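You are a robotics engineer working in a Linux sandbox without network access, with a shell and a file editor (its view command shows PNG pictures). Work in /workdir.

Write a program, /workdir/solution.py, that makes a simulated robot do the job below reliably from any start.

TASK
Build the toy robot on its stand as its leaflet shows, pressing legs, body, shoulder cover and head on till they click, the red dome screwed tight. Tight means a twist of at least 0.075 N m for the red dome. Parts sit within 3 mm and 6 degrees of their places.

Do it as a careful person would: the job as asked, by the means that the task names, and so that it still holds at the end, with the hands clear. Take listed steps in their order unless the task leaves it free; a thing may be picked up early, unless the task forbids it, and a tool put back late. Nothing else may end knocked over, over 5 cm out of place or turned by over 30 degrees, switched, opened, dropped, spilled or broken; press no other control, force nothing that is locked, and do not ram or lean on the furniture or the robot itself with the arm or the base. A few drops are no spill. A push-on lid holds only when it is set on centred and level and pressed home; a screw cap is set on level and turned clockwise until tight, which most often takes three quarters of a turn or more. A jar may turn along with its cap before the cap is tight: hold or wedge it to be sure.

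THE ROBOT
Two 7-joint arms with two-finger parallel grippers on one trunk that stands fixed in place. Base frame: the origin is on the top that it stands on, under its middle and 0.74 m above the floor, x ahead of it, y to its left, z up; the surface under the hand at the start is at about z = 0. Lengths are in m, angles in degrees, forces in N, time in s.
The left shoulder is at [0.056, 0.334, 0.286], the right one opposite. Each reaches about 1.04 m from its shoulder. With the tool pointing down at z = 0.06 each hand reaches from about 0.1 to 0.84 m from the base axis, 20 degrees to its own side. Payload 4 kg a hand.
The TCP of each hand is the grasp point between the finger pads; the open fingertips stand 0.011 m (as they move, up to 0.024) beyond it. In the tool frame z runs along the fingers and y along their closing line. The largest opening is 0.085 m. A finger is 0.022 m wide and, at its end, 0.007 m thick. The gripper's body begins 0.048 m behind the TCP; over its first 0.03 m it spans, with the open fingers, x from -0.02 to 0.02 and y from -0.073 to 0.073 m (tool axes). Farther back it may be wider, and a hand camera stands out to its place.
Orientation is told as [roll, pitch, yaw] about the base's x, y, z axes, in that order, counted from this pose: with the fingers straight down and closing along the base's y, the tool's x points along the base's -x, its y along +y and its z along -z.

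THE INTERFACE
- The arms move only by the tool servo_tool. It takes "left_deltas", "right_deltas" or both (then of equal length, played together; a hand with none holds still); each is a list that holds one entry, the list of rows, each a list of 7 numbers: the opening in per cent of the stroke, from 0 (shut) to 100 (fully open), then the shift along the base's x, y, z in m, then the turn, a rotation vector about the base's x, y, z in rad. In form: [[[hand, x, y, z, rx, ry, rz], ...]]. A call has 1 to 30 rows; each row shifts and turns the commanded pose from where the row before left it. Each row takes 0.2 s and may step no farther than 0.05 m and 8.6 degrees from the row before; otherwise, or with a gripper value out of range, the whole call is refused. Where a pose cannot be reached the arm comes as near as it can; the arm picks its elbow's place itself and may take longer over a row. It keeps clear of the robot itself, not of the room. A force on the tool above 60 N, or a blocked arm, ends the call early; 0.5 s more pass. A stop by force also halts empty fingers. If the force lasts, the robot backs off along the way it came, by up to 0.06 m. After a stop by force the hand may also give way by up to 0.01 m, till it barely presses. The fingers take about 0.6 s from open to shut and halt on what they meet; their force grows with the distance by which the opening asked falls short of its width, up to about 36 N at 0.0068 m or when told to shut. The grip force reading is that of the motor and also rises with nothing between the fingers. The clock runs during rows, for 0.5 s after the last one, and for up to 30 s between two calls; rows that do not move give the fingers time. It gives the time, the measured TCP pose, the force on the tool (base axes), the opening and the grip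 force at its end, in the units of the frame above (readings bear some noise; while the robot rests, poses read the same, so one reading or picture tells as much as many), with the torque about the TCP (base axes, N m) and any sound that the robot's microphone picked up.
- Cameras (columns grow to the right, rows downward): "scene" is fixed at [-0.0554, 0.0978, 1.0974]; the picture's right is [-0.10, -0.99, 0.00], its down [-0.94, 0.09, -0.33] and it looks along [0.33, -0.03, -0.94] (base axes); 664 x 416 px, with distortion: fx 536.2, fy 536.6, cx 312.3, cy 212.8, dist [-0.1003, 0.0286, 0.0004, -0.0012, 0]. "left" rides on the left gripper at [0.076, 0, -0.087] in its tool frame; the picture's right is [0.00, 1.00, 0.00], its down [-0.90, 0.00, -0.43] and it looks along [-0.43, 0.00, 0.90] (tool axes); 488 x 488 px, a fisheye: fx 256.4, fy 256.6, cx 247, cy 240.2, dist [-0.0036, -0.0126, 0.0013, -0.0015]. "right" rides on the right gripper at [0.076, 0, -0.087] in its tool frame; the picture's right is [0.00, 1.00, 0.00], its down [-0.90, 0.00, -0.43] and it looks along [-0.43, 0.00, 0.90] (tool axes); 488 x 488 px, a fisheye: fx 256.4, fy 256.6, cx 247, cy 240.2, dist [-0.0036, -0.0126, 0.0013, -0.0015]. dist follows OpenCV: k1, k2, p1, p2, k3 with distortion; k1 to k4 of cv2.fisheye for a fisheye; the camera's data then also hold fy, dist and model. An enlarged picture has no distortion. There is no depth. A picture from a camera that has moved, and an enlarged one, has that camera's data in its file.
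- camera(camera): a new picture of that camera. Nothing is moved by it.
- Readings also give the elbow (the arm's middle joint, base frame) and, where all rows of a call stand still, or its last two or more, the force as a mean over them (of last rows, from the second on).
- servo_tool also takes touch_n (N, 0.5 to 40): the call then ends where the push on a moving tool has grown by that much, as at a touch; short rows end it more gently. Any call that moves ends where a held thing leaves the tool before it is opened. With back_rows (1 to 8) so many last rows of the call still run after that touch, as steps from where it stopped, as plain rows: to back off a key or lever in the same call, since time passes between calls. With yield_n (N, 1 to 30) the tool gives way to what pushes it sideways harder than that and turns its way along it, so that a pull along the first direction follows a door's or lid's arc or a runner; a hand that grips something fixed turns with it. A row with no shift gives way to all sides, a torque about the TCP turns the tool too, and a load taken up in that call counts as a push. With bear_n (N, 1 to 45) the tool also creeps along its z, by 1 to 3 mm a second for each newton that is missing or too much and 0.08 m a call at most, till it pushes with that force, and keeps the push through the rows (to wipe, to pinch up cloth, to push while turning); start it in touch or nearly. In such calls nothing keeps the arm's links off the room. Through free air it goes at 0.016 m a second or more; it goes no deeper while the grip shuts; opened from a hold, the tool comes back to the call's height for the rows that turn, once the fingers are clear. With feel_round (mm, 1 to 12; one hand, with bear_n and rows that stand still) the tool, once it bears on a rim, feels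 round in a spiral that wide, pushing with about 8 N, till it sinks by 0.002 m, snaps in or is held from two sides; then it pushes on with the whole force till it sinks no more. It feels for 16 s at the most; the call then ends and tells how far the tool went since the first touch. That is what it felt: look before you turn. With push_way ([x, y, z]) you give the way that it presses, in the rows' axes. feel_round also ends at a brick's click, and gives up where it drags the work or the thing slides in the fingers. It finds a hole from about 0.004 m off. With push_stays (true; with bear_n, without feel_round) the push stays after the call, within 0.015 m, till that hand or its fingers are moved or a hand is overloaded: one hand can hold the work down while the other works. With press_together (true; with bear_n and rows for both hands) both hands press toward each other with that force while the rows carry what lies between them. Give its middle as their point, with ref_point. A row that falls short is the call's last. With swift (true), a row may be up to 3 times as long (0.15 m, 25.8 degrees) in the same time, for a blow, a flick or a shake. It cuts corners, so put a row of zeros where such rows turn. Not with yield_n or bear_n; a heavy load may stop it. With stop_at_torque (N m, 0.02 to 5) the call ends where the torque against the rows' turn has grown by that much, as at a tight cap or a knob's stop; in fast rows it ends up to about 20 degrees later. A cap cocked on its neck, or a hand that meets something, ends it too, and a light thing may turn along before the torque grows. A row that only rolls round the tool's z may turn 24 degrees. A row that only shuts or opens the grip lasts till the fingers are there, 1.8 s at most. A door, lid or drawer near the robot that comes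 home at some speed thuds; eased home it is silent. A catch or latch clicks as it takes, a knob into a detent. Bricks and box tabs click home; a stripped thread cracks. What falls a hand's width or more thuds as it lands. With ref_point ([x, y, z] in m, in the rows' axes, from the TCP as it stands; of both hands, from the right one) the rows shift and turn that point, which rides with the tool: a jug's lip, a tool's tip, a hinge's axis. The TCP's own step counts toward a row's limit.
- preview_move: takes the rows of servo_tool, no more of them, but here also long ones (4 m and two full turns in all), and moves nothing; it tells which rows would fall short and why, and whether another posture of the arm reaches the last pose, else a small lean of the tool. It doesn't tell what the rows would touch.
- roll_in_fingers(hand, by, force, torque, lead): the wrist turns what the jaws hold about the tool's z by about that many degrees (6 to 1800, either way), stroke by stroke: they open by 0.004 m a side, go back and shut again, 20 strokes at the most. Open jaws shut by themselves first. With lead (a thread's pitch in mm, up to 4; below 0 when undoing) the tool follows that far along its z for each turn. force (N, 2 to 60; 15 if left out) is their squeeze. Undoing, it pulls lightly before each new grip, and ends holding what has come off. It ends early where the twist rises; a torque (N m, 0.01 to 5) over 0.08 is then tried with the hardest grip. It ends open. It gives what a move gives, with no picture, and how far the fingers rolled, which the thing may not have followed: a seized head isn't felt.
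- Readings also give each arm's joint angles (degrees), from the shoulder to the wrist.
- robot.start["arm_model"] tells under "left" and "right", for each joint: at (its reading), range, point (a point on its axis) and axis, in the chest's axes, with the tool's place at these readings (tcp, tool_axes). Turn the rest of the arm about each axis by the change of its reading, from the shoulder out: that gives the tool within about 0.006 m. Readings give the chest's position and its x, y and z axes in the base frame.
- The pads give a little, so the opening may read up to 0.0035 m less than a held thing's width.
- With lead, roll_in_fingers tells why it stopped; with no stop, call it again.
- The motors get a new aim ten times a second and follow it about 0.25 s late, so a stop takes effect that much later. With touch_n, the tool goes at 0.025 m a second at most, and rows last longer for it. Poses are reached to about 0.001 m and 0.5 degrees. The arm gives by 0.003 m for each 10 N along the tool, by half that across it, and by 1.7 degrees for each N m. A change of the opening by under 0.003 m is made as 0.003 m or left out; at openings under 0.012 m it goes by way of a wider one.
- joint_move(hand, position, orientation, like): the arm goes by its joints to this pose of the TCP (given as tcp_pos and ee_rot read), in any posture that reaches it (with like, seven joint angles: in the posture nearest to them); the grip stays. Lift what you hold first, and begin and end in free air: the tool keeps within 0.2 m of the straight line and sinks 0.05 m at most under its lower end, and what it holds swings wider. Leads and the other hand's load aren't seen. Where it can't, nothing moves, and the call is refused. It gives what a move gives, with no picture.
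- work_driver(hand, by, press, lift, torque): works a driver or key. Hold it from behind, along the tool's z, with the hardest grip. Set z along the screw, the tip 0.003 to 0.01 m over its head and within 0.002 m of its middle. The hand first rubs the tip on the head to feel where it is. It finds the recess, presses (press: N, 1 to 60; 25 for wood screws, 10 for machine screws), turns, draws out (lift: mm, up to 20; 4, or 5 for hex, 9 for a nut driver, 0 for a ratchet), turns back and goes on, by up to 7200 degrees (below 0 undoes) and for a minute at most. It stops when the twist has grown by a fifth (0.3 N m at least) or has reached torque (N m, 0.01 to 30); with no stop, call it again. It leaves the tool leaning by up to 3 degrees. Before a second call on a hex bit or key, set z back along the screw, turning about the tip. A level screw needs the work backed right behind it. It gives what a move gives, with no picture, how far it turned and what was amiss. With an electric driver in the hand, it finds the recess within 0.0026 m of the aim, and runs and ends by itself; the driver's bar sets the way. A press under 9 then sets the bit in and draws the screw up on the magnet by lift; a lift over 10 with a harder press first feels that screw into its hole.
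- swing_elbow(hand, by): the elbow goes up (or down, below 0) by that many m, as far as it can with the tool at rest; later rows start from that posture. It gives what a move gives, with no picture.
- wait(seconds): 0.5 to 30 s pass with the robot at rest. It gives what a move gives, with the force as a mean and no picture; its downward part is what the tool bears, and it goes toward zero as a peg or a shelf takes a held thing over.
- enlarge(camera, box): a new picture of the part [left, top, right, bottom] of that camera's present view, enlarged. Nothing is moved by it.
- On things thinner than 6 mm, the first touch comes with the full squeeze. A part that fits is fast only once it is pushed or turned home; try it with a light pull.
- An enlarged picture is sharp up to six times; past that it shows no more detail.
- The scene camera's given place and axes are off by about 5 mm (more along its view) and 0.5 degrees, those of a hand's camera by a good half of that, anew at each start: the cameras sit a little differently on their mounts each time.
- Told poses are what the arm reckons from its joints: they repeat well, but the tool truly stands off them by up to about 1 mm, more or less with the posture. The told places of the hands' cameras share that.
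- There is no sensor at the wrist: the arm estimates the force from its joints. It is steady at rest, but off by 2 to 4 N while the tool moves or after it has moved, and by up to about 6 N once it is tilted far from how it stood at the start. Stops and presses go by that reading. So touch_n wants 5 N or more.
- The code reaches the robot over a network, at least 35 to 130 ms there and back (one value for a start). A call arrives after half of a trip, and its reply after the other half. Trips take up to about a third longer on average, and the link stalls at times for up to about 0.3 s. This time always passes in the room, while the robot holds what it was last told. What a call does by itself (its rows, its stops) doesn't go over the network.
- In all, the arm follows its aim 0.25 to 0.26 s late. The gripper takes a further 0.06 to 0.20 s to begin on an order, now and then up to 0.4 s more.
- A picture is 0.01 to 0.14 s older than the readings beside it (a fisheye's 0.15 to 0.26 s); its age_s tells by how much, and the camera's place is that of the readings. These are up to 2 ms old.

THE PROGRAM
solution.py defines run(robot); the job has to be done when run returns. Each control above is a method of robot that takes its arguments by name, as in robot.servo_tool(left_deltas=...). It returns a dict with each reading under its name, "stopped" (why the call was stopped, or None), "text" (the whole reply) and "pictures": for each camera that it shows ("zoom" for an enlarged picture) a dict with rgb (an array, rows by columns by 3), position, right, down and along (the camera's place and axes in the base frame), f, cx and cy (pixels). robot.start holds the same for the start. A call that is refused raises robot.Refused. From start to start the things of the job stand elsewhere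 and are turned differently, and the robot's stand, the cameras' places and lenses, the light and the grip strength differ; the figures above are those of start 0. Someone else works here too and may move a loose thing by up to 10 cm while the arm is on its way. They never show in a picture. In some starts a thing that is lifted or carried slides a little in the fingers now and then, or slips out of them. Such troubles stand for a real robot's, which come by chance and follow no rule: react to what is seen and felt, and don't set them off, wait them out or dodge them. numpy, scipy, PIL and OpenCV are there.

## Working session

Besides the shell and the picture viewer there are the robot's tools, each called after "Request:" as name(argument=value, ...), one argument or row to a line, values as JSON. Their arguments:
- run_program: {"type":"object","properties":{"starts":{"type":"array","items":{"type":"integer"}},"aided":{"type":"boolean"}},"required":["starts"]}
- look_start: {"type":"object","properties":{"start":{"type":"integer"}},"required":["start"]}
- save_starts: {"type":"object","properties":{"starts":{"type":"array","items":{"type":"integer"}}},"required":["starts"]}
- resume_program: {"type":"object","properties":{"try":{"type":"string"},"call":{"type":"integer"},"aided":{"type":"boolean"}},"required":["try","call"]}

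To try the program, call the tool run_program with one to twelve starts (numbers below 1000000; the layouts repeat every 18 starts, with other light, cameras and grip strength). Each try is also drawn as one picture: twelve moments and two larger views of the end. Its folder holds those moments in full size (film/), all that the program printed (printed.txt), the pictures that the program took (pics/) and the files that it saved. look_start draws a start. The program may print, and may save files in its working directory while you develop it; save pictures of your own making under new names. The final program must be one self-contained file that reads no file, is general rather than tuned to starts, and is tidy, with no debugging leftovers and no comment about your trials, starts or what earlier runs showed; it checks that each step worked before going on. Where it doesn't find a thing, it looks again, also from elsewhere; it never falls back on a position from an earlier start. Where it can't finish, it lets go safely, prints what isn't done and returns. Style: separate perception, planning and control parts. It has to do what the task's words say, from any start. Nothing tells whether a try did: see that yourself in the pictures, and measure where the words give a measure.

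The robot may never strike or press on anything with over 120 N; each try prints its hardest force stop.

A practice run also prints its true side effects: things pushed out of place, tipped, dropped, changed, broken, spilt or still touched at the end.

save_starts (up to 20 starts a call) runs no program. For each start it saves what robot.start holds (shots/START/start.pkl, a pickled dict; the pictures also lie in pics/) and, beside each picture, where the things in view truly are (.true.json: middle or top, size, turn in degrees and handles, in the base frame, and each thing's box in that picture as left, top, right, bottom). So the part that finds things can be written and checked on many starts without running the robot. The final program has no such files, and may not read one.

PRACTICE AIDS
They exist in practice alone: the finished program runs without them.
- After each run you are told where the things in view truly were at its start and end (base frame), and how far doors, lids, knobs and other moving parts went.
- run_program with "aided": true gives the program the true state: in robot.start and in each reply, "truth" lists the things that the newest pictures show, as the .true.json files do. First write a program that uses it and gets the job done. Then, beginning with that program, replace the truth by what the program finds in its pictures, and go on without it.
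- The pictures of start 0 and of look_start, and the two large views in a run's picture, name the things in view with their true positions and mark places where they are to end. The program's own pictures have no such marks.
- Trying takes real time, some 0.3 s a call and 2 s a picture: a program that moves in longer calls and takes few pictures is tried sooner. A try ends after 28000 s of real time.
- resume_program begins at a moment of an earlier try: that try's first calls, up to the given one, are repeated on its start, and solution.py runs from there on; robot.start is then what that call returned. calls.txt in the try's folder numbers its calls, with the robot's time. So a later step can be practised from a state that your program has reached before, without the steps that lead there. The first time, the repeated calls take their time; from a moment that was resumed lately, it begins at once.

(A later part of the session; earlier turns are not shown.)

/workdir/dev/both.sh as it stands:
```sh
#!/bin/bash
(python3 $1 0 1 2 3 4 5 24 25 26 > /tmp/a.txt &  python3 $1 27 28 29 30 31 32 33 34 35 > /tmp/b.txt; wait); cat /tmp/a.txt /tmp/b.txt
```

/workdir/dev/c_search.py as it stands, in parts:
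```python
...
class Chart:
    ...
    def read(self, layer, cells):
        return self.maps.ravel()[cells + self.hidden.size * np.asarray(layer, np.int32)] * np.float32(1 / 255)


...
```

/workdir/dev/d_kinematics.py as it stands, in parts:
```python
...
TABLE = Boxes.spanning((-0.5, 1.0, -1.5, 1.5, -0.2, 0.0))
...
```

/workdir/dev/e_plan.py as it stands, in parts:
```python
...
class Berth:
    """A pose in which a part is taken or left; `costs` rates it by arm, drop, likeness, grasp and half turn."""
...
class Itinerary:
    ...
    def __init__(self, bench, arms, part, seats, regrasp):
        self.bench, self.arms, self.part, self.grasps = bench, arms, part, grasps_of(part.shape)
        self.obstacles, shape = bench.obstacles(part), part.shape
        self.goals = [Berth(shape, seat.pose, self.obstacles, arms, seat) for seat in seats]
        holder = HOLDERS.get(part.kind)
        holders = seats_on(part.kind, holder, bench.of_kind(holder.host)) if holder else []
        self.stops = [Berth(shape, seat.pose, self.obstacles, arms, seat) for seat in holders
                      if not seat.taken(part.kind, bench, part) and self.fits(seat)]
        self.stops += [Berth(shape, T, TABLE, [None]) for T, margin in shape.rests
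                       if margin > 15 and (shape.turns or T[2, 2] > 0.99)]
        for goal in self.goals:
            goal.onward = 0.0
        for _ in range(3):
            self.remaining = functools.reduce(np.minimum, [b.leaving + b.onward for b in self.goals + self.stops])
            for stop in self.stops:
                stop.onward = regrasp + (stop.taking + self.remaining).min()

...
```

```bash
cd /workdir/dev; python3 - <<'E'
s=open('e_plan.py').read()
s=s.replace('''        self.stops += [Berth(shape, T, TABLE, [None]) for T, margin in shape.rests
                       if margin > 15 and (shape.turns or T[2, 2] > 0.99)]
''','''        self.stops += [Berth(shape, T, TABLE, [None]) for T, margin in shape.rests
                       if margin > 20 and (shape.turns or T[2, 2] > 0.99)]
''')
open('e_plan.py','w').write(s)
E
timeout 570 ./both.sh t_plan.py
```

```text
0 41s foo:r16>15w32 foo:r20>15w34 leg:r41>45w22 leg:r15>75w22 hip:r1>0w34 bod:l26>60w70[T]l0>0w50 bat:r0>0w14d20 bat:r1>0w14d20 pan:r45>41w44[T]l34>60w28[T]r60>30w28 cov:r11>0w50 arm:l2>1w34[T]l61>30w34[H]l0>0w21 arm:r29>29w17[T]l46>45w34[H]l15>15w21 col:l1>0w36d7 hea:l10>0w56 dom:l5>0w22 ant:l14>15w12 ant:l14>15w12
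1 27s foo:l1>0w32 foo:l1>0w34 leg:l45>45w22 leg:l30>60w22 hip:l0>0w16 bod:l45>45w70 bat:l3>90w14d20 bat:missingFAIL!! pan:l30>60w44d20 cov:l48>45w14 arm:r18>16w17[T]r46>45w34[H]l0>0w21 arm:l10>45w21[H]l15>15w21 col:r1>0w36[T]l0>0w36d7 hea:l14>15w56 dom:l0>0w22 ant:l14>15w12 ant:l14>15w12
2 31s foo:l11>0w32 foo:l1>0w34 leg:l15>75w22 leg:l45>45w22[T]l45>45w22 hip:l17>0w34 bod:l0>0w50 bat:l0>0w14d20 bat:l1>0w14d20 pan:l44>45w44d20 cov:l15>15w70 arm:r10>1w17[T]r46>45w34[H]l0>0w21 arm:l3>1w17[T]l61>30w34[H]l0>0w21 col:l0>0w36d7 hea:l31>45w56 dom:r4>0w22[T]l0>0w22 ant:l14>15w12 ant:l14>15w12
3 33s foo:l0>0w32 foo:l13>0w34 leg:l1>0w22[T]l45>45w22 leg:l30>60w22 hip:l1>0w34 bod:l48>90w20 bat:l0>0w14d20 bat:l1>0w14d20 pan:l16>75w44[H]l15>15w28 cov:l15>15w50 arm:l17>16w17[T]l61>30w34[H]l15>15w21 arm:l14>1w17[T]l61>30w34[H]l15>15w21 col:l0>0w36d7 hea:l15>15w56 dom:r11>15w22[T]l0>0w22 ant:l14>15w12 ant:l14>15w12
4 36s foo:r1>0w32 foo:r10>15w34 leg:r46>45w22 leg:r1>0w22[T]r45>45w22 hip:r12>0w34 bod:r45>45w70 bat:r1>0w14d20 bat:r16>15w14d20 pan:l45>45w44d20 cov:l0>0w70 arm:l9>1w17[T]l61>30w34[H]l15>15w21 arm:r3>1w17[T]l61>30w34[H]l0>0w21 col:l0>0w36d7 hea:l10>0w56 dom:l3>0w22 ant:l14>15w12 ant:l15>15w12
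5 34s foo:l1>0w32 foo:l14>15w34 leg:l45>45w22 leg:FAIL!! hip:l7>15w34 bod:l49>43w70[T]l77>0w70[T]l45>45w70 bat:l0>0w14d20 bat:l0>0w14d20 pan:l15>75w44d8[H]l0>0w28d7 cov:l15>15w50 arm:l14>75w21[H]l15>15w21 arm:l62>30w34[H]l15>15w21 col:l13>15w36d7 hea:l11>0w56 dom:r5>0w22[T]l0>0w22 ant:l14>15w12 ant:l14>15w12
24 47s foo:r14>15w32 foo:r14>15w34 leg:r1>90w21 leg:r45>45w22 hip:r0>0w34 bod:r60>30w70 bat:r15>15w14d20 bat:r1>0w14d20 pan:l32>56w44[T]r34>60w28[T]l0>90w20 cov:l0>0w50 arm:l2>1w17[T]l1>1w17[T]r1>1w17[T]r46>45w34[H]l0>0w21 arm:l13>75w34[H]r0>0w21 col:l3>15w36d7 hea:l26>45w56 dom:l3>0w22 ant:l14>15w12 ant:l15>15w12
25 26s foo:l14>15w32 foo:l15>15w34 leg:l30>60w22 leg:missingFAIL!! hip:l15>15w34 bod:l39>45w70 bat:l0>0w14d20 bat:l1>0w14d20 pan:l30>60w44d20 cov:l60>60w14 arm:r2>90w34[H]l15>15w21 arm:r36>31w17[T]r16>75w34[H]l0>0w21 col:l14>15w36d7 hea:FAIL!! dom:l2>0w22 ant:l15>15w12 ant:l14>15w12
26 27s foo:l1>0w32 foo:l14>15w34 leg:l30>60w22 leg:l31>15w22[T]l45>45w22 hip:l10>15w34 bod:l15>75w70 bat:l1>0w14d20 bat:l1>0w14d20 pan:l30>60w44d20 cov:l15>15w50 arm:r3>90w34[H]l15>15w21 arm:FAIL!! col:l0>0w36d7 hea:l29>30w42 dom:r5>0w22[T]l0>0w22 ant:l15>15w12 ant:l14>15w12
27 42s foo:r0>0w32 foo:r11>0w34 leg:r45>45w22 leg:r30>30w22[T]r45>45w22 hip:r9>0w34 bod:r56>30w70 bat:r1>0w14d20 bat:r0>0w14d20 pan:r44>41w44[T]r34>60w28[T]l45>45w28 cov:l0>0w50 arm:l12>14w16[T]r46>45w34[H]r0>0w21 arm:r3>1w34[T]l61>30w34[H]l0>0w21 col:l11>15w36d7 hea:l1>0w42 dom:r2>0w22 ant:r14>15w12 ant:r14>15w12
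28 36s foo:l23>0w32 foo:r1>0w34 leg:r14>15w21[T]l45>45w22 leg:l60>30w22 hip:l0>0w16 bod:l0>0w50 bat:l15>15w14d20 bat:FAIL!! pan:l45>45w44d8[H]l30>30w44d20 cov:l0>0w50 arm:l2>1w17[T]l61>30w34[H]l15>15w21 arm:r11>1w17[T]l61>30w34[H]l0>0w21 col:l14>15w36d7 hea:l0>0w56 dom:r3>0w22 ant:r14>15w12 ant:r15>15w12
29 32s foo:l11>0w32 foo:l15>0w34 leg:l15>75w22 leg:l60>30w21 hip:l5>15w34 bod:l18>90w20 bat:l1>0w14d20 bat:FAIL!! pan:l29>60w44d20 cov:l30>30w70 arm:l2>1w17[T]l61>30w34[H]l0>0w21 arm:l10>1w17[T]l61>30w34[H]l0>0w21 col:r1>0w36[T]l0>0w36d7 hea:l15>15w42 dom:r3>0w22[T]l0>0w22 ant:l14>15w12 ant:l15>15w12
30 31s foo:l1>0w32 foo:l10>0w34 leg:l14>15w22[T]l45>45w22 leg:l14>75w22 hip:l1>0w34 bod:FAIL!! bat:l0>0w14d20 bat:l1>0w14d20 pan:l47>15w44d20 cov:l36>45w70 arm:r2>1w17[T]r46>45w34[H]l0>0w21 arm:l18>1w17[T]l61>30w34[H]l0>0w21 col:r1>0w36[T]l0>0w36d7 hea:l9>0w56 dom:r16>15w22[T]l0>0w22 ant:l14>15w12 ant:l14>15w12
31 42s foo:r1>0w32 foo:r1>0w34 leg:r15>15w22[T]r45>45w22 leg:r45>45w22 hip:r11>0w34 bod:l23>75w70[T]l0>0w50 bat:l15>15w14d20 bat:l15>15w14d20 pan:l48>15w44d20 cov:l0>0w50 arm:l1>1w17[T]l61>30w34[H]l0>0w21 arm:r23>29w17[T]r46>45w34[H]l0>0w21 col:l4>15w36d7 hea:r26>15w42 dom:r16>15w22[T]r0>0w22 ant:r15>15w12 ant:r14>15w12
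32 32s foo:r1>0w32 foo:l1>0w34 leg:l30>60w22 leg:r45>45w22 hip:r11>0w34 bod:r0>0w50 bat:r0>0w14d20 bat:r0>0w14d20 pan:FAIL!! cov:l0>0w50 arm:l2>1w17[T]l1>1w17[T]r46>45w34[H]l15>15w21 arm:FAIL!! col:l0>0w36d7 hea:l0>0w56 dom:FAIL!! ant:l14>15w12 ant:l15>15w12
33 28s foo:l1>0w32 foo:l14>15w34 leg:l45>45w22 leg:l15>15w22 hip:l22>15w34 bod:l41>45w70 bat:l0>0w14d20 bat:l0>0w14d20 pan:l31>60w44d20 cov:l30>30w14 arm:l62>30w34[H]l15>15w21 arm:l17>16w34[T]l61>30w34[H]l15>15w21 col:r0>0w36[T]l0>0w36d7 hea:l13>0w56 dom:l1>0w22 ant:l15>15w12 ant:l14>15w12
34 35s foo:l1>0w32 foo:l11>0w34 leg:l1>0w21[T]l45>45w22 leg:l1>0w21[T]l45>45w22 hip:l1>0w34 bod:l44>43w70[T]r47>30w70[T]l45>45w70 bat:l1>0w14d20 bat:l1>0w14d20 pan:l30>60w44[H]l0>0w28d7 cov:l30>30w70 arm:l17>16w34[T]r16>75w34[H]l0>0w21 arm:r24>75w34[H]l15>15w21 col:FAIL!! hea:l15>15w56 dom:r5>0w22[T]l0>0w22 ant:l14>15w12 ant:l15>15w12
35 38s foo:r1>0w32 foo:r13>0w34 leg:l41>45w22 leg:l15>15w22[T]l45>45w22 hip:l0>0w16 bod:l33>75w70[T]l0>0w50 bat:r0>0w14d20 bat:r0>0w14d20 pan:FAIL!! cov:l5>15w50 arm:l2>1w17[T]l61>30w34[H]l15>15w21 arm:l13>14w17[T]r1>1w17[T]r46>45w34[H]l15>15w21 col:l1>0w36d7 hea:l9>0w56 dom:l2>0w22 ant:l15>15w12 ant:l15>15w12
```

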